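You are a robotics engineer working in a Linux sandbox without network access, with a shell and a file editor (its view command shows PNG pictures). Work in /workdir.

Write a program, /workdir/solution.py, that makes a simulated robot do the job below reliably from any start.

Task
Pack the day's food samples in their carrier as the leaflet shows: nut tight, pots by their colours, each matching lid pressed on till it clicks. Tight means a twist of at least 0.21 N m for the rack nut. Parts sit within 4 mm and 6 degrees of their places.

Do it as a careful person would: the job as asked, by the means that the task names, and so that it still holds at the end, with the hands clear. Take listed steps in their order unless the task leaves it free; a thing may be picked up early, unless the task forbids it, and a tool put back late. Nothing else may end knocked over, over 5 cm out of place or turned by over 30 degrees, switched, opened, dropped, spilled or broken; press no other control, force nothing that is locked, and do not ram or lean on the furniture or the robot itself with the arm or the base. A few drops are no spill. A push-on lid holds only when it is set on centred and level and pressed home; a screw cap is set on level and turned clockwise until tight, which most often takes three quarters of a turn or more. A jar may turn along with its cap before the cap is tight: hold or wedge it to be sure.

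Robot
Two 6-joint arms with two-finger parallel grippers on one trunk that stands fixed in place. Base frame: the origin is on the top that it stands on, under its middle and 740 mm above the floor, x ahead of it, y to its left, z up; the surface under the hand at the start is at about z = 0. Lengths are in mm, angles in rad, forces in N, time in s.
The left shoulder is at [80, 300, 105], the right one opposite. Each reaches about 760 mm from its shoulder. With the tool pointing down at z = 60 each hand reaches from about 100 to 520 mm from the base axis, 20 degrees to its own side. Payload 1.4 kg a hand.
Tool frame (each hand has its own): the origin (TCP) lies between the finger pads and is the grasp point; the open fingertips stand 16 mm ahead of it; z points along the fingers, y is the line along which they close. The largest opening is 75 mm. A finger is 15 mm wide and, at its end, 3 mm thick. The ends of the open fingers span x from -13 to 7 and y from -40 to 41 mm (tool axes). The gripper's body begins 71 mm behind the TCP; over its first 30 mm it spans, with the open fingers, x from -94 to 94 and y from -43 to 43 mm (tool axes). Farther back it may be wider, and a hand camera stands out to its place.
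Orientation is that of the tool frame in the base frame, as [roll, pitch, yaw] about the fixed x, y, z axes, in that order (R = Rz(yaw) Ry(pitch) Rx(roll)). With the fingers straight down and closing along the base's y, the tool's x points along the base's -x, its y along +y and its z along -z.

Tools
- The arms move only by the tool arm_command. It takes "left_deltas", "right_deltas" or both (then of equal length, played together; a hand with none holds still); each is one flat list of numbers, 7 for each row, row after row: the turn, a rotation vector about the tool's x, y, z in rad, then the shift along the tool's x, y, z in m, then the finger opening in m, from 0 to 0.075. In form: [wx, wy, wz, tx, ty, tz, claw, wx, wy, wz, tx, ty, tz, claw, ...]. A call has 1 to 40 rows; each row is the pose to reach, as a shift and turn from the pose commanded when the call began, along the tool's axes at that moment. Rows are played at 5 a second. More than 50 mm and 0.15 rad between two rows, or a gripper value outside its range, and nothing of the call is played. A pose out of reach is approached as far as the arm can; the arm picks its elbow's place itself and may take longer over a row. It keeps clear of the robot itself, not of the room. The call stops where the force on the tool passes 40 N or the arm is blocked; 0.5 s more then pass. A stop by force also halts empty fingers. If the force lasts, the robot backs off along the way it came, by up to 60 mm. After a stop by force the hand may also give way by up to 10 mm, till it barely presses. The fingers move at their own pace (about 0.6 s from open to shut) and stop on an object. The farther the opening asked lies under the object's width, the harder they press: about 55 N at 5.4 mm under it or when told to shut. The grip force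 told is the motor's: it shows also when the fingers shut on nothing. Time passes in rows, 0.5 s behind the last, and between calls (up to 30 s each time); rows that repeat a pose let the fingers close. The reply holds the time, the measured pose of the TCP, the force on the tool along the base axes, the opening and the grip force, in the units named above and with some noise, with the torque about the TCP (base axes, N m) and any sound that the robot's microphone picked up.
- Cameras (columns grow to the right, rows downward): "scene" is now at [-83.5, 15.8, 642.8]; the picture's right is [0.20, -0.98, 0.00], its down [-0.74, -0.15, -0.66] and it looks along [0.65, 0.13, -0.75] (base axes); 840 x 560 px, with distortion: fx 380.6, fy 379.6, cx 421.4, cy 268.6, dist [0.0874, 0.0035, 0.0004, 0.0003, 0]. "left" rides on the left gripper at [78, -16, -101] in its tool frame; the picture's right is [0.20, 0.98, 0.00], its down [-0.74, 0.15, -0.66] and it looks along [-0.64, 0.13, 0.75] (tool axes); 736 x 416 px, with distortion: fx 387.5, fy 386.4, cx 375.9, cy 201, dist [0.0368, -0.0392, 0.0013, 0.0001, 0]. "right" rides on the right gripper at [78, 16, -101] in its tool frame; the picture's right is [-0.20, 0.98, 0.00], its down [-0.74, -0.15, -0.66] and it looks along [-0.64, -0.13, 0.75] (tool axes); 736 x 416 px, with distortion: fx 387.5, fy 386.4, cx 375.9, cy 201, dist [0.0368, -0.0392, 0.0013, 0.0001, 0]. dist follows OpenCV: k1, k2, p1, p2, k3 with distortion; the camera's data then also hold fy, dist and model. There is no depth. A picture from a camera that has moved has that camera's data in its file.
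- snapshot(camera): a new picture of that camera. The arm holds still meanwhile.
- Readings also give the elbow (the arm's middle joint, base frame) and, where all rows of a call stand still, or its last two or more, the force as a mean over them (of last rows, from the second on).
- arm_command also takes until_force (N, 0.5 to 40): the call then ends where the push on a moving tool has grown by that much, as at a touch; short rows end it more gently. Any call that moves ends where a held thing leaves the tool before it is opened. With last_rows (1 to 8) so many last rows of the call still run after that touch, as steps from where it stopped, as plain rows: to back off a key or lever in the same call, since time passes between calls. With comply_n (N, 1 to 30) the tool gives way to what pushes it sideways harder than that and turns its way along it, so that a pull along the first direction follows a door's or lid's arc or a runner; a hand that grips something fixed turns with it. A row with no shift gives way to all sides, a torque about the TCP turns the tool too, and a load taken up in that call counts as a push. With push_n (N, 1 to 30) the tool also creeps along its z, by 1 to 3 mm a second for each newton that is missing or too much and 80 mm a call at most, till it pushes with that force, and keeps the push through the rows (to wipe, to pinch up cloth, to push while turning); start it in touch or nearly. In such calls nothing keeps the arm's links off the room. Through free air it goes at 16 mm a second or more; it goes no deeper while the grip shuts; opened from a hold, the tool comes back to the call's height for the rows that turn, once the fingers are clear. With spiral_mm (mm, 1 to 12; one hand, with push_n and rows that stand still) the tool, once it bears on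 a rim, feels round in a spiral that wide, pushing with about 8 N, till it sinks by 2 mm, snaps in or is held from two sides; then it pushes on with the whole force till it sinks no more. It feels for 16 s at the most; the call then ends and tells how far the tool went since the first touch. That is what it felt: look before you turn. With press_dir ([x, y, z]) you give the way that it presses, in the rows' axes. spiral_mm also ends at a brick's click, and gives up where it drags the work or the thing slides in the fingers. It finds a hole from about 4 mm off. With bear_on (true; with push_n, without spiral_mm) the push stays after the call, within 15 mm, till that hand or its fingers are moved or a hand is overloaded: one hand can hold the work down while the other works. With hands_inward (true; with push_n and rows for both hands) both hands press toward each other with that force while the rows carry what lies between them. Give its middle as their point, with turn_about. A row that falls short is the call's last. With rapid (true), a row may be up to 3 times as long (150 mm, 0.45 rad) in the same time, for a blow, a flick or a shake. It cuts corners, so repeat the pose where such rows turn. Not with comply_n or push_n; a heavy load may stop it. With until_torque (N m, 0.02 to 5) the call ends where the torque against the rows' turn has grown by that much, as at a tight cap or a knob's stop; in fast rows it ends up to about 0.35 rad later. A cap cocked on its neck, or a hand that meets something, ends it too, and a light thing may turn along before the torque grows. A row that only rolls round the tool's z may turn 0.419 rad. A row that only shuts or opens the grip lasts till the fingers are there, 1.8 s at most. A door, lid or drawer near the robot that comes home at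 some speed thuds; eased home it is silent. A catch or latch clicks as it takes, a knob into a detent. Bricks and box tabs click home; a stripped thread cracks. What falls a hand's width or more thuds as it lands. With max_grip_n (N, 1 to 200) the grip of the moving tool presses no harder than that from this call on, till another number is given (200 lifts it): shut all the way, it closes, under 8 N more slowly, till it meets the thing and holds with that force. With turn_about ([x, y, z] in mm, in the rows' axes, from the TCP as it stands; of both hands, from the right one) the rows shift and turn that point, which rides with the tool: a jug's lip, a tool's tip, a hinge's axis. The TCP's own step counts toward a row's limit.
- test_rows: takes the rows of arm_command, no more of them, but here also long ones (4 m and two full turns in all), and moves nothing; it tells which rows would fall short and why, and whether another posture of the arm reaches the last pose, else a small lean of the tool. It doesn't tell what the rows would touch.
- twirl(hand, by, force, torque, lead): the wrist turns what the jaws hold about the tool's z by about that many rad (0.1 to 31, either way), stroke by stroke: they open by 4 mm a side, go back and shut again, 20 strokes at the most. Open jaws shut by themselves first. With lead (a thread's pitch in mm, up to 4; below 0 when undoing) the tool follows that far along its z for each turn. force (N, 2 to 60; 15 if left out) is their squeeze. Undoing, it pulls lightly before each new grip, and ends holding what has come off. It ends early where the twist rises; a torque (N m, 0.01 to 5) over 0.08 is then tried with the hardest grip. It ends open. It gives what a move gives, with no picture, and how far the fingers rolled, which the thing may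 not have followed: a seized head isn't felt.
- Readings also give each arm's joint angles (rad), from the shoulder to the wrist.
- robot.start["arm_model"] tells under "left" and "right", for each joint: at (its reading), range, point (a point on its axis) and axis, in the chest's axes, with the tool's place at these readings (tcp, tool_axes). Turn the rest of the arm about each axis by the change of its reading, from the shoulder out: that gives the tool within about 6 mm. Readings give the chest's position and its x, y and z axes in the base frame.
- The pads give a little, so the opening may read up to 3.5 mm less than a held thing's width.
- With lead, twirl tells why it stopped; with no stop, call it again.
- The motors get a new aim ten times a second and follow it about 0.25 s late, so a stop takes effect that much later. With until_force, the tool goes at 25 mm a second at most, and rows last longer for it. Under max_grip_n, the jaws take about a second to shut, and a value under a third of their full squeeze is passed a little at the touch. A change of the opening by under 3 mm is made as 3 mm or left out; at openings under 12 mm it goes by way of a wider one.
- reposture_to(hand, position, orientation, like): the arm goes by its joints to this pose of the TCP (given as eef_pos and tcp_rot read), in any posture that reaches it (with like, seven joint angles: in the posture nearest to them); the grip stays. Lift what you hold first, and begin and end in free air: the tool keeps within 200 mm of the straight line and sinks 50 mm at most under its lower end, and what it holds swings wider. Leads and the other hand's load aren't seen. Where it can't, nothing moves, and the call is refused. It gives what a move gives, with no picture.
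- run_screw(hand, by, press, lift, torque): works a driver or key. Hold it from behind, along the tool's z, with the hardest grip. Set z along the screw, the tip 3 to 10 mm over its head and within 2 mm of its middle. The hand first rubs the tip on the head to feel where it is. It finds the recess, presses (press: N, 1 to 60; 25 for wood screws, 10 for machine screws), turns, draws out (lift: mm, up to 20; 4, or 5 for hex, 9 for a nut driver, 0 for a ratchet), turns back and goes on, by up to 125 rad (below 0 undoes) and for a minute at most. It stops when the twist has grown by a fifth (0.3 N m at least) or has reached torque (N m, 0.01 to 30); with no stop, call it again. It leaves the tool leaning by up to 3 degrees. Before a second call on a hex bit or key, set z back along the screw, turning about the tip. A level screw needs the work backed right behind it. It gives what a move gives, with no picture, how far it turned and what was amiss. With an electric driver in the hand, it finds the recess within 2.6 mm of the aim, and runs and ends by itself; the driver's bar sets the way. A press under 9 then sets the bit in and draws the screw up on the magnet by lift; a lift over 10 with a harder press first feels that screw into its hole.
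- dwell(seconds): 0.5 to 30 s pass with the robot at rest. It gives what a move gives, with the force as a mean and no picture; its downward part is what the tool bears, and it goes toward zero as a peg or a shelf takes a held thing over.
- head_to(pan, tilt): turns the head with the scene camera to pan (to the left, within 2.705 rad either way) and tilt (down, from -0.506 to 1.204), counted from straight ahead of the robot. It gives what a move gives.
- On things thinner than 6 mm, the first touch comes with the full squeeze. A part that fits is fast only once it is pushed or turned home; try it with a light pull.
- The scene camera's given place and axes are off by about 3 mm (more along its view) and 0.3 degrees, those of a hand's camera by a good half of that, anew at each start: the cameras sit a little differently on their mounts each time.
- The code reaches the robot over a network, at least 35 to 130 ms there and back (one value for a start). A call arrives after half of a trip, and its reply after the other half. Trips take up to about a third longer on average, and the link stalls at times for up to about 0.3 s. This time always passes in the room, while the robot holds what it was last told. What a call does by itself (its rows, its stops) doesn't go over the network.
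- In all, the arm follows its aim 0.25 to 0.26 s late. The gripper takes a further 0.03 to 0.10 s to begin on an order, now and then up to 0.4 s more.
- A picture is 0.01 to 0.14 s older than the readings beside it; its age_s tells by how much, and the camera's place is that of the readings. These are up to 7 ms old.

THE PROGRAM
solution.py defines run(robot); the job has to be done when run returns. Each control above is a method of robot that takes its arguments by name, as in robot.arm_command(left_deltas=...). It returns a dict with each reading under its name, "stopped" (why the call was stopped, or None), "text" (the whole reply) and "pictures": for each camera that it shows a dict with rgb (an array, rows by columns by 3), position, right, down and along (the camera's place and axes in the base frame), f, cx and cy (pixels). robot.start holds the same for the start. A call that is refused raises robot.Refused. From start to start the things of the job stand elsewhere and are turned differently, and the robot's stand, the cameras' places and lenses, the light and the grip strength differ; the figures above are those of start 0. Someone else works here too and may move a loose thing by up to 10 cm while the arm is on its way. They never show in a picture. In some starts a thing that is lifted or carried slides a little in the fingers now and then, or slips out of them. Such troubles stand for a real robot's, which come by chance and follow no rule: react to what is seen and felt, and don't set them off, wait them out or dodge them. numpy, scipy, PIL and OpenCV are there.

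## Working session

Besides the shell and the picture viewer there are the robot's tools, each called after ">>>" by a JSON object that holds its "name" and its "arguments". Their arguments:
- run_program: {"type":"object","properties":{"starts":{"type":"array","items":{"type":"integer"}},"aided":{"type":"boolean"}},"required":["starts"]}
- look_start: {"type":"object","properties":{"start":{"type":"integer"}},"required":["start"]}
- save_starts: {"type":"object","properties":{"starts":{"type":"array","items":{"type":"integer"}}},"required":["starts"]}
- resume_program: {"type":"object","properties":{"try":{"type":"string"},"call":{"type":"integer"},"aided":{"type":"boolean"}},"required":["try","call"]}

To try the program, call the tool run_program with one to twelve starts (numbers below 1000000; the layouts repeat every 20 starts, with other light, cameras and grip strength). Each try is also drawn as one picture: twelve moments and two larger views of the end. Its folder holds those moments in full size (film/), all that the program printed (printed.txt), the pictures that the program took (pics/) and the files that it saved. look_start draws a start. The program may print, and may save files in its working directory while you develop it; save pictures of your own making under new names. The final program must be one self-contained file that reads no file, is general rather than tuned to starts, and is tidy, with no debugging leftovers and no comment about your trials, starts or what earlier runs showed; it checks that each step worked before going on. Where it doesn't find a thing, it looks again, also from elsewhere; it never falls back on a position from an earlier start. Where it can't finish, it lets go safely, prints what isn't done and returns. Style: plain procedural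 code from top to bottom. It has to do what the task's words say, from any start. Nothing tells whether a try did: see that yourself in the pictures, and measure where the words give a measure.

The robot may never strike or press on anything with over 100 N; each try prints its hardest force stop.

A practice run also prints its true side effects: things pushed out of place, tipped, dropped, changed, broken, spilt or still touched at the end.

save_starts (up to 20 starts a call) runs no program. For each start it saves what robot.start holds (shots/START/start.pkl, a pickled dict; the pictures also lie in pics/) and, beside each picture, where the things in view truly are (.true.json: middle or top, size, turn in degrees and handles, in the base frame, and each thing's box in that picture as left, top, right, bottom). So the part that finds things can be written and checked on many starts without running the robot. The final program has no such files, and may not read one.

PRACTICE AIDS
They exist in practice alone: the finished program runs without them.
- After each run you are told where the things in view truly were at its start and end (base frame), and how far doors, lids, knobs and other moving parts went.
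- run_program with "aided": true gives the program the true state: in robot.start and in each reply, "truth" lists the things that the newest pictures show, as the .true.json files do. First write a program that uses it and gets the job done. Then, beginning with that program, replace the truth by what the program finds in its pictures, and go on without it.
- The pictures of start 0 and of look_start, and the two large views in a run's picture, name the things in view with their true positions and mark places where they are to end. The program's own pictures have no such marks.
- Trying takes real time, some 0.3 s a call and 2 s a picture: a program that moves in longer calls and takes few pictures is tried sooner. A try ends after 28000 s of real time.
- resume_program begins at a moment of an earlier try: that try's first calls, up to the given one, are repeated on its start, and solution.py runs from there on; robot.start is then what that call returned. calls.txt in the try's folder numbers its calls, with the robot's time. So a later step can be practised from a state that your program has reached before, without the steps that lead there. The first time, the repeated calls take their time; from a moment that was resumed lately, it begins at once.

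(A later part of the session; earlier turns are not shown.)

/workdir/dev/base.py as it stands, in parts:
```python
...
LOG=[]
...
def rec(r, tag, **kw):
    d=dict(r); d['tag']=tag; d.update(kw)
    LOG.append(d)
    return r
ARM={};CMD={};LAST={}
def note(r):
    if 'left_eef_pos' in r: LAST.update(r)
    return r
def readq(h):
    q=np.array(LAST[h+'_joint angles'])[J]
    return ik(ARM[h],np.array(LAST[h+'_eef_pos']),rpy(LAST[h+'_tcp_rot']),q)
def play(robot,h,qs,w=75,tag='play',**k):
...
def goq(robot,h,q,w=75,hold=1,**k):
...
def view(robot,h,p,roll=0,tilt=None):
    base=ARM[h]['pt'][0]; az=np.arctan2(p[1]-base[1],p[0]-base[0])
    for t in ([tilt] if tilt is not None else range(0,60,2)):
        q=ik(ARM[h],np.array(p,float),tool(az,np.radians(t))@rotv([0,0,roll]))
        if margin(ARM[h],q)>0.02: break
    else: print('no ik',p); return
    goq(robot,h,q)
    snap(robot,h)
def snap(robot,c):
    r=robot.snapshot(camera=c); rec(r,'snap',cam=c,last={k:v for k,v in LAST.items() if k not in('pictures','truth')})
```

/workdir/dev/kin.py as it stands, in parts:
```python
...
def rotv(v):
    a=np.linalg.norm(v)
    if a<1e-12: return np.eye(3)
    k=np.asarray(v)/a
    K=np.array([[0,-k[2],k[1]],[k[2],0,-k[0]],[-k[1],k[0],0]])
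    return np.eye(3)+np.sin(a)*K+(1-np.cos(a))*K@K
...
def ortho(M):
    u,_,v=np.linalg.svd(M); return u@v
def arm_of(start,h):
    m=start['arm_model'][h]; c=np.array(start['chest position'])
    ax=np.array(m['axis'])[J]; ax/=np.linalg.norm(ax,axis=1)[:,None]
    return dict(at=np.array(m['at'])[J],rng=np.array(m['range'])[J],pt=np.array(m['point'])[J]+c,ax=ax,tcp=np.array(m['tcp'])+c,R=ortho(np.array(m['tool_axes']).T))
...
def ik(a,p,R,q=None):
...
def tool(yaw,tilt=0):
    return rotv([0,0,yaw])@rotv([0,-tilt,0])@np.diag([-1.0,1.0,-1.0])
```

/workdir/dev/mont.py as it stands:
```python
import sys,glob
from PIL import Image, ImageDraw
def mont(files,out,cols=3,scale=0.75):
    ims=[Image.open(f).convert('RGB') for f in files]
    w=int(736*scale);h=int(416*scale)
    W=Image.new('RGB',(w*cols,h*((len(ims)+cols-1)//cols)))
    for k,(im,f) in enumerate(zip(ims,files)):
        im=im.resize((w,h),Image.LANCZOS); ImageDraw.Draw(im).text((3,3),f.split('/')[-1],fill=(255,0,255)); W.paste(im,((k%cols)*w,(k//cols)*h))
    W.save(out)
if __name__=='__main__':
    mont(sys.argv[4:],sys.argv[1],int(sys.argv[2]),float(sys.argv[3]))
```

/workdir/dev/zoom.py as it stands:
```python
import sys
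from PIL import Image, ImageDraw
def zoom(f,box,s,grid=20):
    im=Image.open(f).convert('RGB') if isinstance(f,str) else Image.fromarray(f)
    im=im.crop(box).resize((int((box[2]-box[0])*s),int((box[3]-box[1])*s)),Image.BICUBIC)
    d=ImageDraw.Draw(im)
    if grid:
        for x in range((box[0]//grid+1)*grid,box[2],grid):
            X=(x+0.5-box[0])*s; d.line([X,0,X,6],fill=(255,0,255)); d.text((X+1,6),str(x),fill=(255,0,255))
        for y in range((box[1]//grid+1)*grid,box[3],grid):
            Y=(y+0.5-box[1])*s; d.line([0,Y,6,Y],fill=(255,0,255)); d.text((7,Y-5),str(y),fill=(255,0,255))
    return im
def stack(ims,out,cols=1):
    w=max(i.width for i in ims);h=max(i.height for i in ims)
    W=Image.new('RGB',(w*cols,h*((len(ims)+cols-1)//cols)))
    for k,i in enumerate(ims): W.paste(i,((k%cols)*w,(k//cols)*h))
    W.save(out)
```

View /workdir/v/a.png

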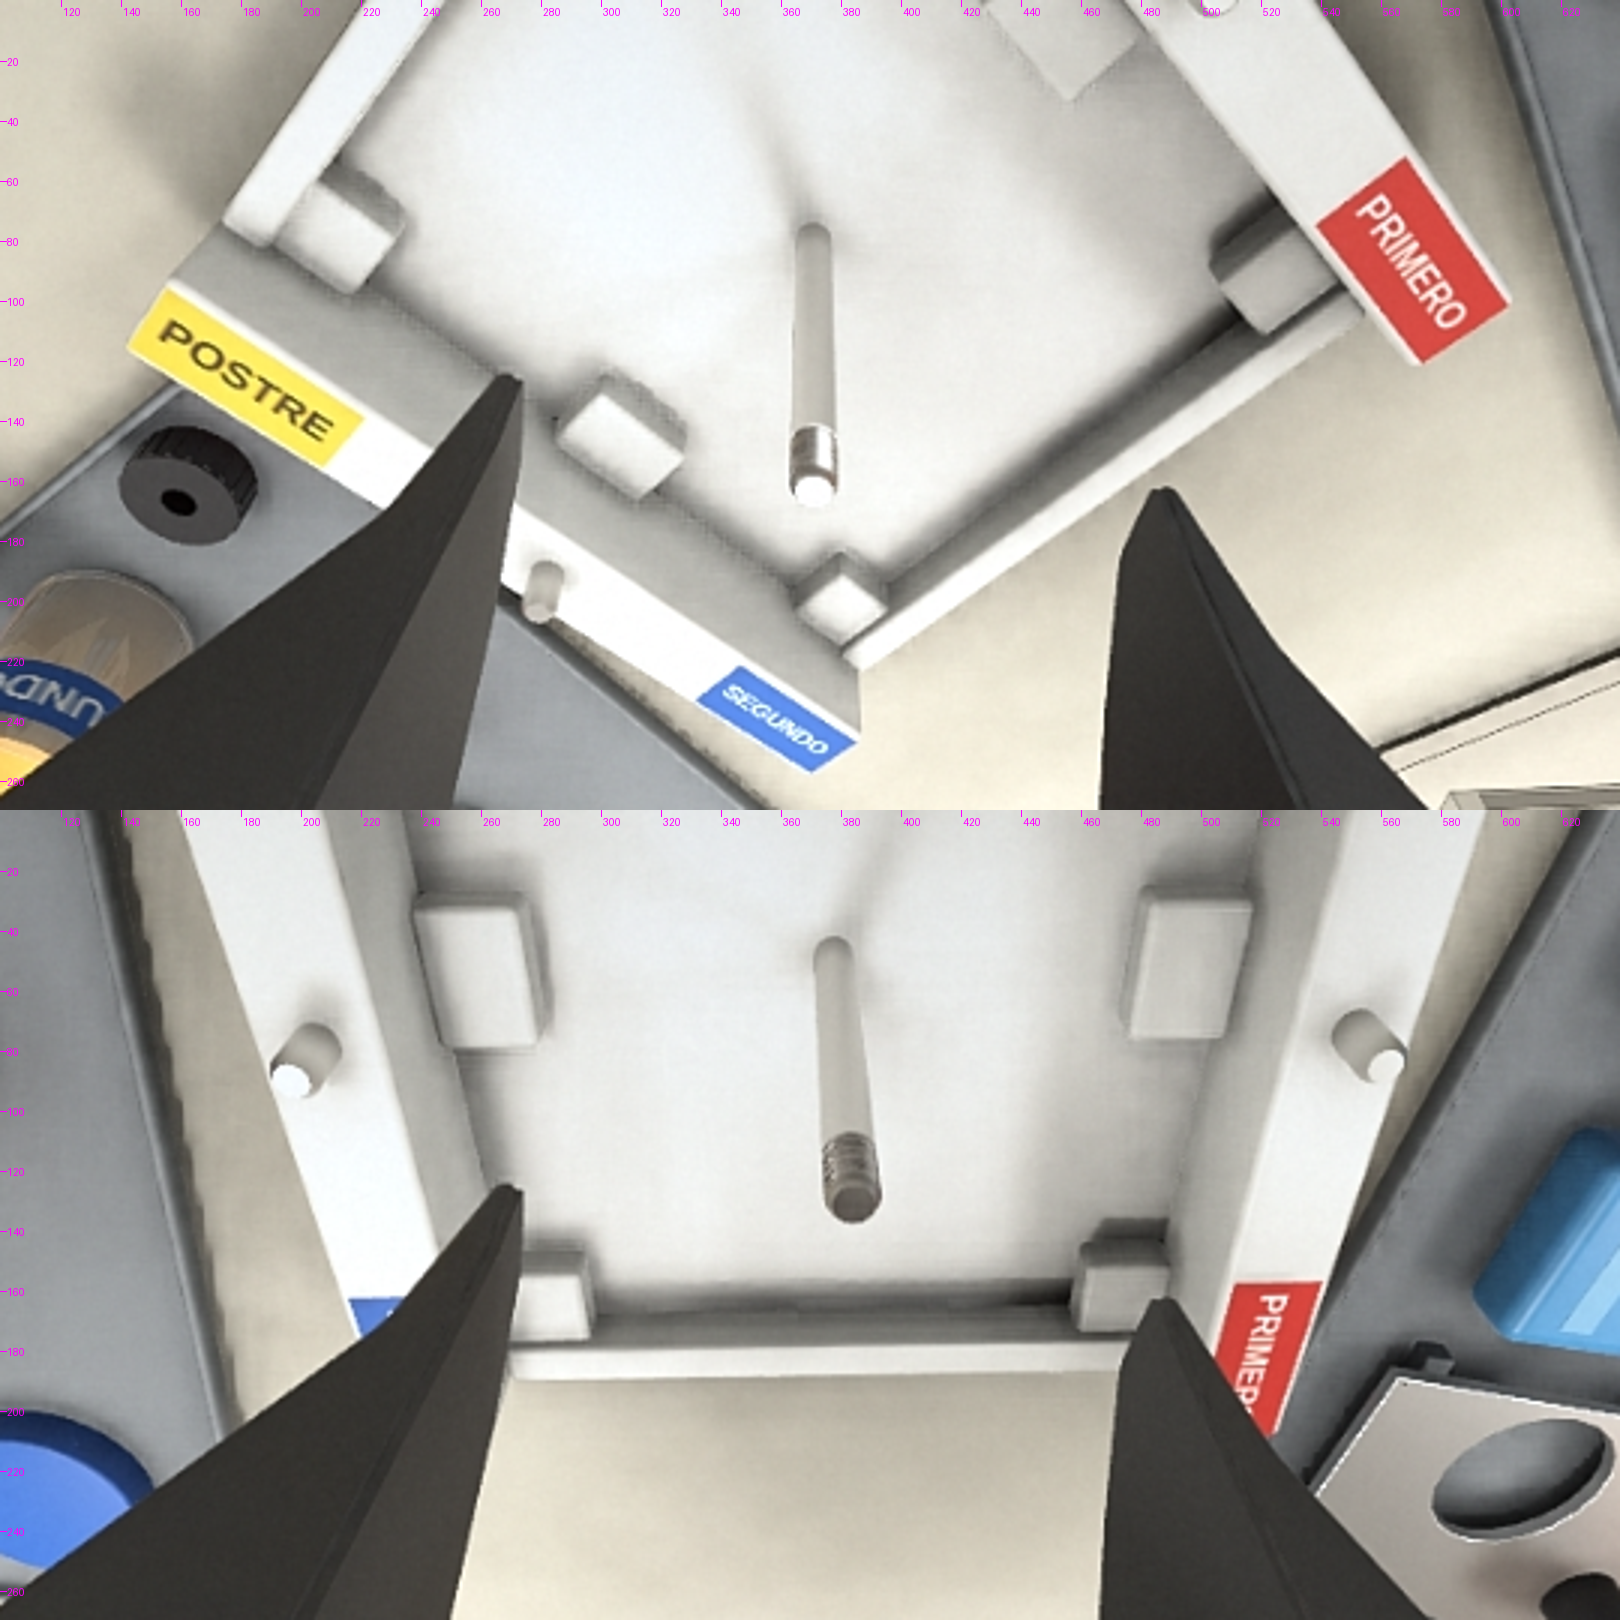

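```bash
cd /workdir; cat > dev/m1.py <<'EOF'
import sys; sys.path.insert(0,'dev')
from kin import *
import pickle,cv2
from scipy.optimize import least_squares
L=pickle.load(open('runs/004_start0/log.pkl','rb'))
S=[d for d in L if d['tag']=='snap']
def cam(p): return np.array(p['position']),ortho(np.array([p['right'],p['down'],p['along']]).T)
def proj(p,t,R,X):
    Y=(np.atleast_2d(X)-t)@R; x=Y[:,0]/Y[:,2];y=Y[:,1]/Y[:,2]; k1,k2,p1,p2,k3=p['dist']; r=x*x+y*y; g=1+k1*r+k2*r*r
    return np.c_[p['f']*(x*g+2*p1*x*y+p2*(r+2*x*x))+p['cx'],p['fy']*(y*g+p1*(r+2*y*y)+2*p2*x*y)+p['cy']]
P0=dict(H=45,xi=78,lx0=79,lx1=99,ly0=52,ly1=93,F=6,px=89,ph=57,bx=60,by=13,bh=20,cy=66,lw=85,lh=28,th=92)
def obs(P):
    g=type('o',(),P)
    return {0:[((g.lx1,-g.ly1,g.H),(142.5,115)),((g.lx0,-g.ly1,g.H),(156,95)),((g.lx0,-g.ly0,g.H),(221,138)),((g.lx1,-g.ly0,g.H),(208,155)),
      ((g.lx1,g.ly0,g.H),(332,234)),((g.lx0,g.ly0,g.H),(346,221.5)),((g.lx0,g.ly1,g.H),(385,246)),((g.lx1,g.ly1,g.H),(370,256.5)),
      ((-g.lx0,g.ly0,g.H),(538.5,74)),((-g.lx1,g.ly0,g.H),(568,52)),((-g.lx1,g.ly1,g.H),(602.5,100)),((-g.lx0,g.ly1,g.H),(574,120.5)),
      ((0,0,105),(370.7,162)),((0,0,g.F),(370.7,79)),((g.px,0,g.ph),(279,203)),((g.px,0,g.H),(282,191.5)),
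      ((g.xi,-g.by,g.bh),(285,145)),((g.bx,-g.by,g.bh),(301,130.5)),((g.bx,g.by,g.bh),(328,152)),((g.xi,g.by,g.bh),(313,166)),
      ((100,-95,g.H),(141,115.5)),((g.xi,-95,g.H),(156.5,92)),((g.xi,95,g.H),(386.5,246)),((-100,95,g.H),(604.5,101)),((-g.xi,95,g.H),(573.5,123)),
      ((g.xi,-g.cy,g.bh),(217,97.5)),((g.bx,-g.cy,g.bh),(234,78)),((g.bx,g.cy,g.bh),(380,191)),((g.xi,g.cy,g.bh),(365,203)),((g.bx,g.lw,g.bh),(396,203.5)),
      ((g.xi,-95,g.lh),(174,74)),((g.xi,-g.lw,g.lh),(188.5,82.5)),((g.xi,95,g.lh),(386,223.5)),((g.xi,g.lw,g.lh),(380,217.5)),((0,0,g.th),(370.7,146.5))],
     4:[((0,0,105),(384.2,129.5)),((0,0,g.F),(377.3,47.5)),((g.px,0,g.ph),(196.5,89.5)),((g.px,0,g.H),(204.3,79.5)),((-g.px,0,g.ph),(561.7,84.5)),((-g.px,0,g.H),(552.5,74.5)),
      ((g.xi,-g.by,g.bh),(237.5,31)),((g.bx,-g.by,g.bh),(273.5,31)),((g.bx,g.by,g.bh),(279.5,78.5)),((g.xi,g.by,g.bh),(247,79)),
      ((-g.xi,-g.by,g.bh),(517.5,28)),((-g.bx,-g.by,g.bh),(480.5,28)),((-g.bx,g.by,g.bh),(475,75.5)),((-g.xi,g.by,g.bh),(508,75.5)),
      ((g.lx1,g.ly0,g.H),(215.7,162.5)),((-g.lx0,g.ly0,g.H),(511.3,157)),((-g.lx1,g.ly0,g.H),(540.5,156.7)),((g.xi,95,g.lh),(271,189.5)),((g.xi,g.lw,g.lh),(269,178.5)),((0,0,g.th),(382.7,115))]}
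Rc=rotv([0,0,np.radians(-82)]); tc=np.array([282,60,0.])
keys=list(P0)
def res(x):
    P=dict(zip(keys,x[:len(keys)])); o=obs(P); out=[]
    for k,i in enumerate(o):
        p=S[i]['pictures']['left']; t,R=cam(p); v=x[len(keys)+6*k:][:6]
        X=np.array([a for a,b in o[i]])@Rc.T+tc
        out+=list((proj(p,t+v[:3],rotv(v[3:])@R,X)-np.array([b for a,b in o[i]])).ravel())
    return np.array(out)
r=least_squares(res,np.r_[list(P0.values()),np.zeros(12)],loss='soft_l1')
print({k:round(v,1) for k,v in zip(keys,r.x)},np.sqrt(np.mean(r.fun**2)))
for k in range(2):
    v=r.x[len(keys)+6*k:][:6]; print(v[:3].round(1),np.degrees(v[3:]).round(2))
EOF
python3 dev/m1.py
```

```text
{'H': np.float64(50.7), 'xi': np.float64(78.5), 'lx0': np.float64(80.9), 'lx1': np.float64(98.7), 'ly0': np.float64(52.6), 'ly1': np.float64(94.4), 'F': np.float64(8.5), 'px': np.float64(90.5), 'ph': np.float64(63.5), 'bx': np.float64(58.8), 'by': np.float64(13.6), 'bh': np.float64(19.6), 'cy': np.float64(67.5), 'lw': np.float64(86.0), 'lh': np.float64(24.6), 'th': np.float64(91.9)} 0.7071933611251686
[-0.9 -1.7  0.6] [ 0.75 -0.71 -1.05]
[-3.1 -3.  -1.4] [ 0.98 -0.71 -1.35]
```

```bash
cd /workdir; ls runs/004_start0/film; python3 -c "
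import sys; sys.path.insert(0,'dev')
from zoom import *
import numpy as np
from PIL import Image
def g(f): 
    a=np.array(Image.open(f).convert('RGB'))/255.; return (255*a**0.55).astype('uint8')
import glob
F=sorted(glob.glob('runs/004_start0/film/*'))
print(Image.open(F[0]).size)
stack([zoom(g('shots/11/pics/000_scene.png'),(610,50,830,290),3.3,0),zoom(g('shots/14/pics/000_scene.png'),(160,10,380,250),3.3,0),zoom(g('shots/2/pics/000_scene.png'),(620,100,840,340),3.3,0),zoom(g('shots/15/pics/000_scene.png'),(480,80,700,320),3.3,0)],'v/a.png',2)
"
```

```text
00_0s.png
01_10s.png
02_15s.png
03_27s.png
04_38s.png
05_48s.png
06_61s.png
07_67s.png
08_79s.png
09_91s.png
10_100s.png
11_100s.png
(640, 400)
```

View /workdir/v/a.png

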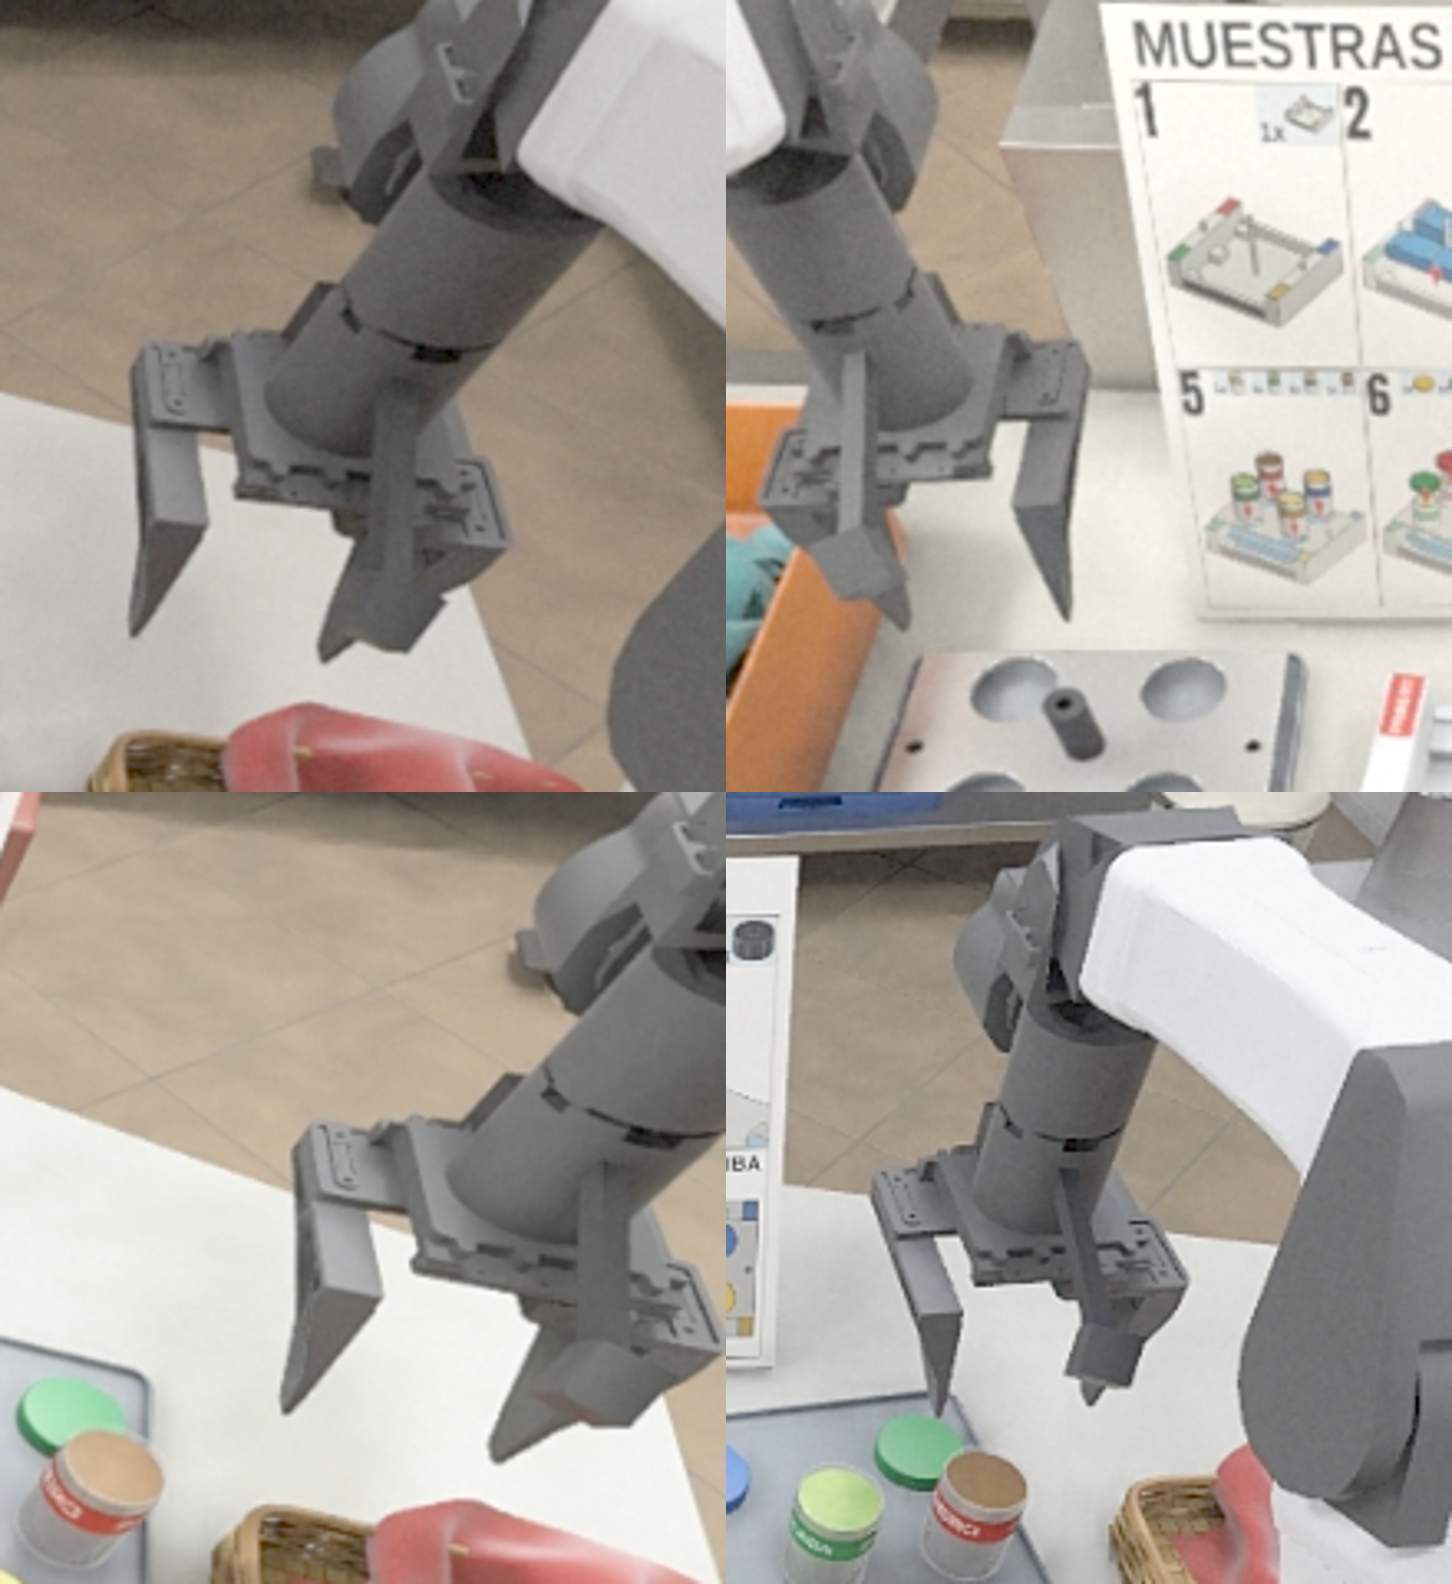

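```bash
cd /workdir; cat dev/kin.py dev/base.py > solution.py; cat >> solution.py <<'EOF'

def run(robot):
    r=note(rec(robot.start,'start'))
    rng=np.random.default_rng(0)
    for h,s in (('left',1),('right',-1)):
        ARM[h]=arm_of(r,h)
        p=np.array([350,300.*s,150]); R=tool(0,0.1)
        x=note(robot.reposture_to(hand=h,position=list(p),orientation=[float(v) for v in Rot.from_matrix(R).as_euler('xyz')]))
        CMD[h]=ik(ARM[h],p,R)
    h='left'
    qh=ik(ARM[h],np.array([290,60,150.]),tool(-0.8,0.2))
    goq(robot,h,qh)
    band=np.array([6,17,17,10,9,10])/1000
    for mode in ['ff','pulse','dither']:
        for k in range(40):
            q=readq(h)
            st=rng.choice([2,4,7,12,20],6)/1000*np.where(rng.random(6)<0.5+(qh-q)*15,1,-1)
            sg=np.sign(st)
            if mode=='ff': rows=[q+sg*band+st*0.3,q+sg*band+st,q+sg*band+st,q+sg*band+st,q+st]
            elif mode=='pulse': rows=[q+sg*band*1.3+st,q+sg*band*1.3+st,q+st]
            else: rows=[q+st+sg*band*a*(-1)**i for i,a in enumerate([2,1.9,1.8,1.7,1.6,1.5,1.4,1.3,1.2,1.1,1,0.8,0.6,0.3,0])]
            play(robot,h,rows,tag=mode); LOG[-1].update(q0=q,st=st)
    goq(robot,h,ik(ARM[h],np.array([290,20,140.]),tool(-np.pi/2,0.1)))
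    view(robot,'right',[290,-140,190],0,tilt=30) 
    qr=ik(ARM['right'],np.array([290,-90,200.]),tool(np.pi/2,0.6)); print(qr)
    goq(robot,'right',qr); snap(robot,'right')
    for w in [50,20,0]:
        play(robot,h,[CMD[h]]*5,w=w); snap(robot,'left'); snap(robot,'right')
    goq(robot,h,ik(ARM[h],np.array([290,20,140.]),tool(-np.pi/2,0.1)@rotv([0,0,-np.pi/2])),w=50); snap(robot,'right'); snap(robot,'scene')
    goq(robot,h,ik(ARM[h],np.array([290,20,140.]),tool(-np.pi/2,0.1)@rotv([0,0,np.pi/2-0.3])),w=50); snap(robot,'right')
    view(robot,'left',[330,300,150],0)
    for p in [[380,306,80],[405,311,90],[290,306,80],[215,309,80]]: view(robot,'left',p,0)
    view(robot,'left',[215,309,150],0)
    view(robot,'right',[237,-140,150],0)
    for p in [[237,-108,50],[237,-108,130],[254,-176,100],[251,-256,100],[381,-260,100],[384,-180,100],[320,-138,110],[320,-138,50],[320,-138,130]]: view(robot,'right',p,0)
    pickle.dump(LOG,open('log.pkl','wb'))
EOF
```

```text
(no output)
```

>>> {"name": "run_program", "arguments": {"starts": [0]}}

```text
start 0: the program crashed; ended at 137 s after 89 calls; force stops 0; side effects: none; picture: runs/005_start0/film.png
truly, at the start (base frame, mm): sample carrier middle [282.0, 60.0, 53.0], turned -82.0 degrees; cold pack middle [253.0, 309.0, 15.0], turned -92.0 degrees; cold pack middle [325.0, 306.0, 15.0], turned -92.0 degrees; pot rack middle [441.0, 311.0, 33.0], turned 85.0 degrees; lentil sample pot middle [381.0, -260.0, 37.0], turned -92.0 degrees; omelette sample pot middle [254.0, -176.0, 37.0], turned -92.0 degrees; salad sample pot middle [384.0, -180.0, 37.0], turned -92.0 degrees; custard sample pot middle [251.0, -256.0, 37.0], turned -92.0 degrees; rack nut middle [237.0, -108.0, 11.0], turned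 -100.0 degrees; red pot lid middle [320.0, -138.0, 10.0], turned -92.0 degrees; blue pot lid middle [455.0, -133.0, 10.0], turned -92.0 degrees; green pot lid middle [451.0, -263.0, 10.0], turned -92.0 degrees; yellow pot lid middle [317.0, -223.0, 10.0], turned -92.0 degrees; cold pack tray middle [365.0, 305.0, 6.0], turned -92.0 degrees; sample pot tray middle [358.0, -189.0, 5.0], turned -92.0 degrees; red napkin middle [323.0, -445.0, 25.0], its own corners [[270.0, -353.0, 6.0], [270.0, -498.0, 7.0], [350.0, -537.0, 49.0], [384.0, -357.0, 6.0]], 35% lying open
truly, at the end (base frame, mm): sample carrier middle [282.0, 60.0, 53.0], turned -82.0 degrees; cold pack middle [253.0, 309.0, 15.0], turned -92.0 degrees; cold pack middle [325.0, 306.0, 15.0], turned -92.0 degrees; pot rack middle [441.0, 311.0, 33.0], turned 85.0 degrees; lentil sample pot middle [381.0, -260.0, 37.0], turned -92.0 degrees; omelette sample pot middle [254.0, -176.0, 37.0], turned -92.0 degrees; salad sample pot middle [384.0, -180.0, 37.0], turned -92.0 degrees; custard sample pot middle [251.0, -256.0, 37.0], turned -92.0 degrees; rack nut middle [237.0, -108.0, 11.0], turned -100.0 degrees; red pot lid middle [320.0, -138.0, 10.0], turned -92.0 degrees; blue pot lid middle [455.0, -133.0, 10.0], turned -92.0 degrees; green pot lid middle [451.0, -263.0, 10.0], turned -92.0 degrees; yellow pot lid middle [317.0, -223.0, 10.0], turned -92.0 degrees; sample pot tray middle [358.0, -189.0, 5.0], turned -92.0 degrees; red napkin middle [323.0, -445.0, 25.0], its own corners [[270.0, -353.0, 6.0], [270.0, -498.0, 7.0], [350.0, -537.0, 49.0], [384.0, -357.0, 6.0]], 35% lying open; cane basket middle [295.0, -428.0, 20.0], turned -90.0 degrees
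left t 4.5 dq mrad [  0.5 -18.6  26.2   5.3 -12.5   0.9] F [-3.5, 4.0, -2.4] None 
Traceback (most recent call last):
  File "solution.py", line 104, in run
    play(robot,h,rows,tag=mode); LOG[-1].update(q0=q,st=st)
    ~~~~^^^^^^^^^^^^^^^^^^^^^^^
  File "solution.py", line 60, in play
    r=note(robot.arm_command(**{h+'_deltas':[float(x) for x in rows]},**k))
           ~~~~~~~~~~~~~~~~~^^^^^^^^^^^^^^^^^^^^^^^^^^^^^^^^^^^^^^^^^^^^^^
Refused: row 2 steps farther than a row can; nothing moved
```

```bash
cd /workdir; d=$(ls -d runs/* | tail -1); cat > dev/f1.py <<'EOF'
import pickle,sys,numpy as np
L=pickle.load(open(sys.argv[1]+'/log.pkl','rb'))
np.set_printoptions(linewidth=200,precision=1,suppress=True)
for m in ['ff','pulse','dither']:
    D=[d for d in L if d['tag']==m]
    st=np.array([d['st'] for d in D])*1000; got=np.array([d['q']-d['q0'] for d in D])*1000
    print(m)
    for j in range(6):
        print(' j',j+1,' '.join(f"{s:+d}:{(got[:,j][np.isclose(st[:,j],s)]-s).mean():+.1f}/{got[:,j][np.isclose(st[:,j],s)].std():.1f}" for s in [-20,-12,-7,-4,-2,2,4,7,12,20] if np.isclose(st[:,j],s).any()))
EOF
python3 dev/f1.py $d;  python3 dev/mont.py v/a.png 3 0.8 $(ls $d/pics/*_left.png $d/pics/*_right.png | grep -v 000_ | sort | head -12); python3 dev/mont.py v/b.png 3 0.8 $(ls $d/pics/*_left.png $d/pics/*_right.png | grep -v 000_ | sort | tail -n +13)
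```

```text
Traceback (most recent call last):
  File "/workdir/dev/f1.py", line 2, in <module>
    L=pickle.load(open(sys.argv[1]+'/log.pkl','rb'))
                  ~~~~^^^^^^^^^^^^^^^^^^^^^^^^^^^^^
FileNotFoundError: [Errno 2] No such file or directory: 'runs/005_start0/log.pkl'
Traceback (most recent call last):
AttributeError: '_idat' object has no attribute 'fileno'

During handling of the above exception, another exception occurred:

Traceback (most recent call last):
  File "/workdir/dev/mont.py", line 11, in <module>
    mont(sys.argv[4:],sys.argv[1],int(sys.argv[2]),float(sys.argv[3]))
    ~~~~^^^^^^^^^^^^^^^^^^^^^^^^^^^^^^^^^^^^^^^^^^^^^^^^^^^^^^^^^^^^^^
  File "/workdir/dev/mont.py", line 9, in mont
    W.save(out)
    ~~~~~~^^^^^
ValueError: cannot write empty image
Traceback (most recent call last):
AttributeError: '_idat' object has no attribute 'fileno'

During handling of the above exception, another exception occurred:

Traceback (most recent call last):
  File "/workdir/dev/mont.py", line 11, in <module>
    mont(sys.argv[4:],sys.argv[1],int(sys.argv[2]),float(sys.argv[3]))
    ~~~~^^^^^^^^^^^^^^^^^^^^^^^^^^^^^^^^^^^^^^^^^^^^^^^^^^^^^^^^^^^^^^
  File "/workdir/dev/mont.py", line 9, in mont
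    W.save(out)
    ~~~~~~^^^^^
ValueError: cannot write empty image
```

View /workdir/v/a.png

View /workdir/v/b.png

```bash
cd /workdir; sed -i 's/enumerate(\[2,1.9,1.8,1.7,1.6,1.5,1.4,1.3,1.2,1.1,1,0.8,0.6,0.3,0\])/enumerate([1.4,1.4,1.4,1.3,1.3,1.2,1.2,1.1,1,0.9,0.8,0.6,0.3,0])/' solution.py; sed -i 's/^def run(robot):/def run(robot):\n    try: run2(robot)\n    finally: pickle.dump(LOG,open("log.pkl","wb"))\ndef run2(robot):/' solution.py
```

```text
(no output)
```

>>> {"name": "run_program", "arguments": {"starts": [0], "aided": true}}

```text
start 0: the program ran to its end; ended at 304 s after 174 calls; force stops 0; side effects: none; picture: runs/006_start0/film.png
truly, at the start (base frame, mm): sample carrier middle [282.0, 60.0, 53.0], turned -82.0 degrees; cold pack middle [253.0, 309.0, 15.0], turned -92.0 degrees; cold pack middle [325.0, 306.0, 15.0], turned -92.0 degrees; pot rack middle [441.0, 311.0, 33.0], turned 85.0 degrees; lentil sample pot middle [381.0, -260.0, 37.0], turned -92.0 degrees; omelette sample pot middle [254.0, -176.0, 37.0], turned -92.0 degrees; salad sample pot middle [384.0, -180.0, 37.0], turned -92.0 degrees; custard sample pot middle [251.0, -256.0, 37.0], turned -92.0 degrees; rack nut middle [237.0, -108.0, 11.0], turned -100.0 degrees; red pot lid middle [320.0, -138.0, 10.0], turned -92.0 degrees; blue pot lid middle [455.0, -133.0, 10.0], turned -92.0 degrees; green pot lid middle [451.0, -263.0, 10.0], turned -92.0 degrees; yellow pot lid middle [317.0, -223.0, 10.0], turned -92.0 degrees; cold pack tray middle [365.0, 305.0, 6.0], turned -92.0 degrees; sample pot tray middle [358.0, -189.0, 5.0], turned -92.0 degrees; red napkin middle [323.0, -445.0, 25.0], its own corners [[270.0, -353.0, 6.0],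 [270.0, -498.0, 7.0], [350.0, -537.0, 49.0], [384.0, -357.0, 6.0]], 35% lying open
truly, at the end (base frame, mm): sample carrier middle [282.0, 60.0, 53.0], turned -82.0 degrees; cold pack middle [253.0, 309.0, 15.0], turned -92.0 degrees; cold pack middle [325.0, 306.0, 15.0], turned -92.0 degrees; pot rack middle [441.0, 311.0, 33.0], turned 85.0 degrees; lentil sample pot middle [395.0, -233.0, 37.0], turned -89.0 degrees; omelette sample pot middle [254.0, -176.0, 37.0], turned -92.0 degrees; salad sample pot middle [384.0, -180.0, 37.0], turned -92.0 degrees; custard sample pot middle [251.0, -256.0, 37.0], turned -92.0 degrees; rack nut middle [237.0, -108.0, 11.0], turned -100.0 degrees; red pot lid middle [320.0, -138.0, 10.0], turned -92.0 degrees; blue pot lid middle [455.0, -133.0, 10.0], turned -92.0 degrees; green pot lid middle [451.0, -263.0, 10.0], turned -92.0 degrees; yellow pot lid middle [317.0, -223.0, 10.0], turned -92.0 degrees; sample pot tray middle [358.0, -189.0, 5.0], turned -92.0 degrees; cold pack tray middle [365.0, 305.0, 6.0], turned -92.0 degrees; cane basket middle [295.0, -428.0, 20.0], turned -90.0 degrees
left t 4.5 dq mrad [  0.5 -18.6  25.8   5.7 -12.5   0.9] F [-3.7, 4.2, -2.5] None 
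left t 257.8 dq mrad [ -7.1 -15.5  12.7  -5.4   9.8  21.5] F [-5.3, 5.5, -4.3] None 
right t 259.8 dq mrad [ 1.1 11.3 -8.9 17.3 -9.7 -5.7] F [3.9, 1.0, 3.6] None 
[ 0.58434338 -0.05511649  1.61468799  1.22113233  1.08042818 -0.89513826]
right t 261.1 dq mrad [  23.4 -158.1  179.1 -145.4  378.2  672.1] F [-3.8, -2.0, -4.3] None REACH
left t 270.6 dq mrad [  2.    4.  -20.8  11.8  11.9 -22.5] F [2.5, -3.1, 2.5] None 
left t 275.3 dq mrad [-32.2  42.7 -44.2  19.6  -2.7 379.3] F [3.8, -4.5, 1.9] None REACH
left t 280.5 dq mrad [-123.9 -345.9  344.5   32.7  -11.   229.3] F [3.3, -0.7, 3.0] None 
left t 282.0 dq mrad [-180.2 -385.1  444.   -27.    -8.4  208.2] F [0.4, -2.0, 1.9] None 
left t 283.2 dq mrad [-200.6 -404.6  528.3  -94.8   -9.   181.6] F [-4.4, -1.9, -2.0] None 
left t 284.9 dq mrad [ -88.1 -381.4  306.3  104.4  -10.2  283.2] F [3.6, 2.1, 2.1] None 
left t 286.0 dq mrad [  -6.  -268.9  133.4  153.3  -12.4  347.9] F [2.1, 2.1, 2.4] None REACH
left t 287.4 dq mrad [  -5.6 -245.4  217.9   60.1  -12.7  355.1] F [-2.6, 1.1, -4.0] None REACH
right t 289.9 dq mrad [-31.  -17.4  54.   63.4   3.  645.3] F [-2.8, -4.2, -3.2] None 
right t 291.7 dq mrad [-99.2  -4.2  19.3  75.6   1.1 604.5] F [0.6, 0.3, 2.5] None 
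right t 293.2 dq mrad [-101.1   38.1   33.7   43.9    2.8  597.5] F [0.3, -0.2, -1.8] None 
right t 294.7 dq mrad [  12.9 -113.1  121.3  104.2   15.9  684.9] F [3.0, 2.5, 1.2] None 
right t 296.1 dq mrad [ 165.4 -327.4  195.8  196.7   35.4  813.8] F [0.8, 1.5, 3.3] None REACH
right t 297.8 dq mrad [-250.3 -494.   545.1   19.3   77.   439.7] F [-3.6, 2.2, -2.8] None 
right t 299.3 dq mrad [-231.9 -358.2  476.9  -33.6   72.1  443.5] F [-5.7, -1.8, -1.4] None 
right t 300.9 dq mrad [-147.6 -187.1  264.5   14.2   50.7  522.4] F [-4.8, -2.9, -2.3] None 
right t 302.2 dq mrad [-148.9 -190.9  248.    31.3   49.   524.1] F [0.6, -0.1, 2.3] None 
right t 303.7 dq mrad [-146.8 -159.2  264.1    7.3   50.   525.5] F [0.3, -1.4, -2.8] None
```

```bash
cd /workdir; d=$(ls -d runs/* | tail -1); python3 dev/f1.py $d;  python3 dev/mont.py v/a.png 3 0.8 $(ls $d/pics/*_left.png $d/pics/*_right.png | grep -v 000_ | sort | head -12) 2>&1 | tail -1; python3 dev/mont.py v/b.png 3 0.8 $(ls $d/pics/*_left.png $d/pics/*_right.png | grep -v 000_ | sort | tail -n +13) 2>&1 | tail -1
```

```text
ff
 j 1 -20:+1.0/0.8 -12:+2.5/1.0 -7:+2.2/2.3 -4:-0.6/2.1 -2:-0.1/0.0 +2:-0.9/0.3 +4:+0.3/1.6 +7:-1.1/1.6 +12:+0.3/1.8 +20:-0.0/0.0
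 j 2 -20:+3.2/3.2 -12:+4.0/0.3 -7:+3.8/4.3 -4:+2.8/0.0 -2:+0.7/1.1 +2:+3.0/1.8 +4:-0.4/1.5 +7:+1.0/2.8 +12:-0.2/0.6 +20:+0.9/2.3
 j 3 -20:+4.2/2.6 -12:+0.4/4.6 -7:-1.8/4.3 -4:-1.1/5.0 -2:+0.9/2.7 +4:+4.7/0.8 +7:+2.6/4.3 +12:+5.8/0.0 +20:+2.8/2.1
 j 4 -20:+2.6/1.9 -12:+3.8/0.4 -7:+5.2/2.5 -4:-3.1/1.8 +2:-0.0/2.7 +4:+0.7/3.9 +7:+0.3/1.2 +12:-3.0/2.2 +20:-2.2/2.8
 j 5 -20:+4.3/1.9 -12:+5.6/1.9 -7:+4.4/0.6 -4:+2.6/1.0 -2:+1.4/1.0 +2:-1.3/1.1 +4:-3.3/0.1 +7:-4.7/0.6 +12:-6.1/1.3 +20:-4.9/1.3
 j 6 -20:+4.1/1.2 -12:+3.2/2.0 -7:+3.0/3.0 -4:+1.5/2.7 -2:+0.6/1.5 +2:-1.3/0.9 +4:-2.4/1.3 +7:-3.6/0.0 +12:-1.7/2.0 +20:-2.7/0.0
pulse
 j 1 -20:+1.2/2.4 -12:+1.5/1.1 -7:+1.1/1.4 -2:-0.0/1.8 +2:+0.2/1.5 +4:-2.2/1.8 +7:+0.8/1.0 +12:-0.0/0.0 +20:+1.6/0.7
 j 2 -20:-6.8/4.5 -12:+1.6/2.5 -7:+2.0/3.2 -4:+2.2/0.9 -2:-0.3/2.7 +2:-0.5/0.4 +4:+3.6/0.0 +7:+5.6/3.4 +12:+4.0/3.9 +20:+5.4/2.0
 j 3 -20:+3.2/6.8 -12:+2.4/2.2 -7:-3.8/0.7 -4:-3.5/5.4 -2:-0.6/1.4 +2:+4.3/6.3 +4:+6.6/4.6 +7:+6.3/1.7 +12:+7.1/1.3 +20:+4.9/1.4
 j 4 -20:+2.2/3.1 -12:-0.1/0.0 -7:+0.6/2.5 -4:+2.2/1.1 -2:-1.7/1.3 +2:-1.0/1.5 +4:-0.3/4.4 +7:+0.7/2.5 +12:-0.1/0.5 +20:-2.8/2.0
 j 5 -20:+4.1/1.0 -12:+3.6/0.0 -7:+4.4/1.5 -4:+2.7/1.0 -2:+1.2/1.8 +2:-0.7/1.5 +4:-1.1/1.4 +7:-3.0/1.1 +12:-3.3/0.7 +20:-4.5/1.4
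 j 6 -20:+6.2/0.0 -12:+4.1/3.2 -7:+3.1/1.1 -4:+1.6/2.0 -2:-1.7/0.0 +2:-0.6/1.2 +4:-0.1/1.2 +7:-1.5/2.7 +12:-2.8/1.4 +20:-2.7/1.0
dither
 j 1 -20:+2.6/1.2 -12:+3.2/1.6 -7:+1.0/2.4 -4:-1.5/0.0 -2:+0.4/1.9 +2:-0.5/1.5 +4:-1.1/1.0 +7:-1.9/1.0 +12:-2.3/1.6 +20:-3.3/1.0
 j 2 -20:+10.1/1.6 -12:+9.7/0.0 -7:+6.5/0.3 -2:+1.1/0.6 +2:-1.8/0.6 +4:-3.5/1.1 +7:-6.3/0.6 +12:-9.0/0.8 +20:-10.7/1.9
 j 3 -20:+8.8/2.7 -12:+7.2/2.5 -7:+3.2/0.0 -4:+2.9/1.0 -2:+1.1/0.2 +2:-0.4/1.3 +4:+0.1/4.2 +7:-3.6/1.7 +12:-2.0/2.7 +20:+1.9/2.6
 j 4 -20:+8.2/2.4 -12:+5.9/1.3 -7:+4.5/3.0 -4:+3.6/1.0 -2:+1.5/0.9 +2:-1.1/1.0 +4:+0.2/2.5 +7:-0.1/2.8 +12:-0.4/1.5 +20:-1.1/2.3
 j 5 -20:+8.5/0.9 -12:+7.0/0.7 -7:+5.7/0.9 -4:+2.6/0.0 -2:+0.6/0.9 +2:-0.6/2.0 +4:-3.8/1.4 +7:-6.0/1.6 +12:-7.6/0.3 +20:-7.9/1.9
 j 6 -20:+8.5/1.7 -12:+5.8/1.6 -7:+6.0/1.0 -4:+3.3/1.1 -2:+1.6/0.5 +2:-1.6/0.0 +4:-2.6/0.8 +7:-5.3/1.4 +12:-6.1/1.6 +20:-6.9/2.3
```

```bash
cd /workdir; python3 -c "
import pickle
L=pickle.load(open('runs/006_start0/log.pkl','rb'))
for d in L:
    if 'reach' in d['text']: print([l for l in d['text'].split('\n') if 'reach' in l], d['left_eef_pos'], d['right_eef_pos'])
"
```

```text
['right hand out of reach, approached as far as the arm can: row 3 (row 3: the arm would meet the other arm; short by 5.0 mm and 0.105 rad)'] [291.2, 24.3, 142.7] [287.8, -130.4, 188.0]
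['left hand out of reach, approached as far as the arm can: row 19 (row 19: the arm would meet the other arm; short by 4.0 mm and 0.105 rad)'] [294.1, 36.3, 135.9] [287.9, -129.9, 189.2]
["left hand out of reach, approached as far as the arm can: row 2 (row 2: the arm would meet the robot's body; short by 8.0 mm and 0.0 rad)"] [152.4, 288.9, 87.3] [288.2, -129.8, 190.1]
['left hand out of reach, approached as far as the arm can: row 3 (row 3: joint 4 at its end (1 is at the shoulder); short by 19.0 mm and 0.0 rad)'] [150.5, 288.4, 133.7] [288.3, -129.8, 190.2]
["right hand out of reach, approached as far as the arm can: row 3 (row 3: the arm would meet the robot's body; short by 3.0 mm and 0.017 rad)"] [148.8, 288.4, 134.6] [154.3, -232.7, 110.8]
```

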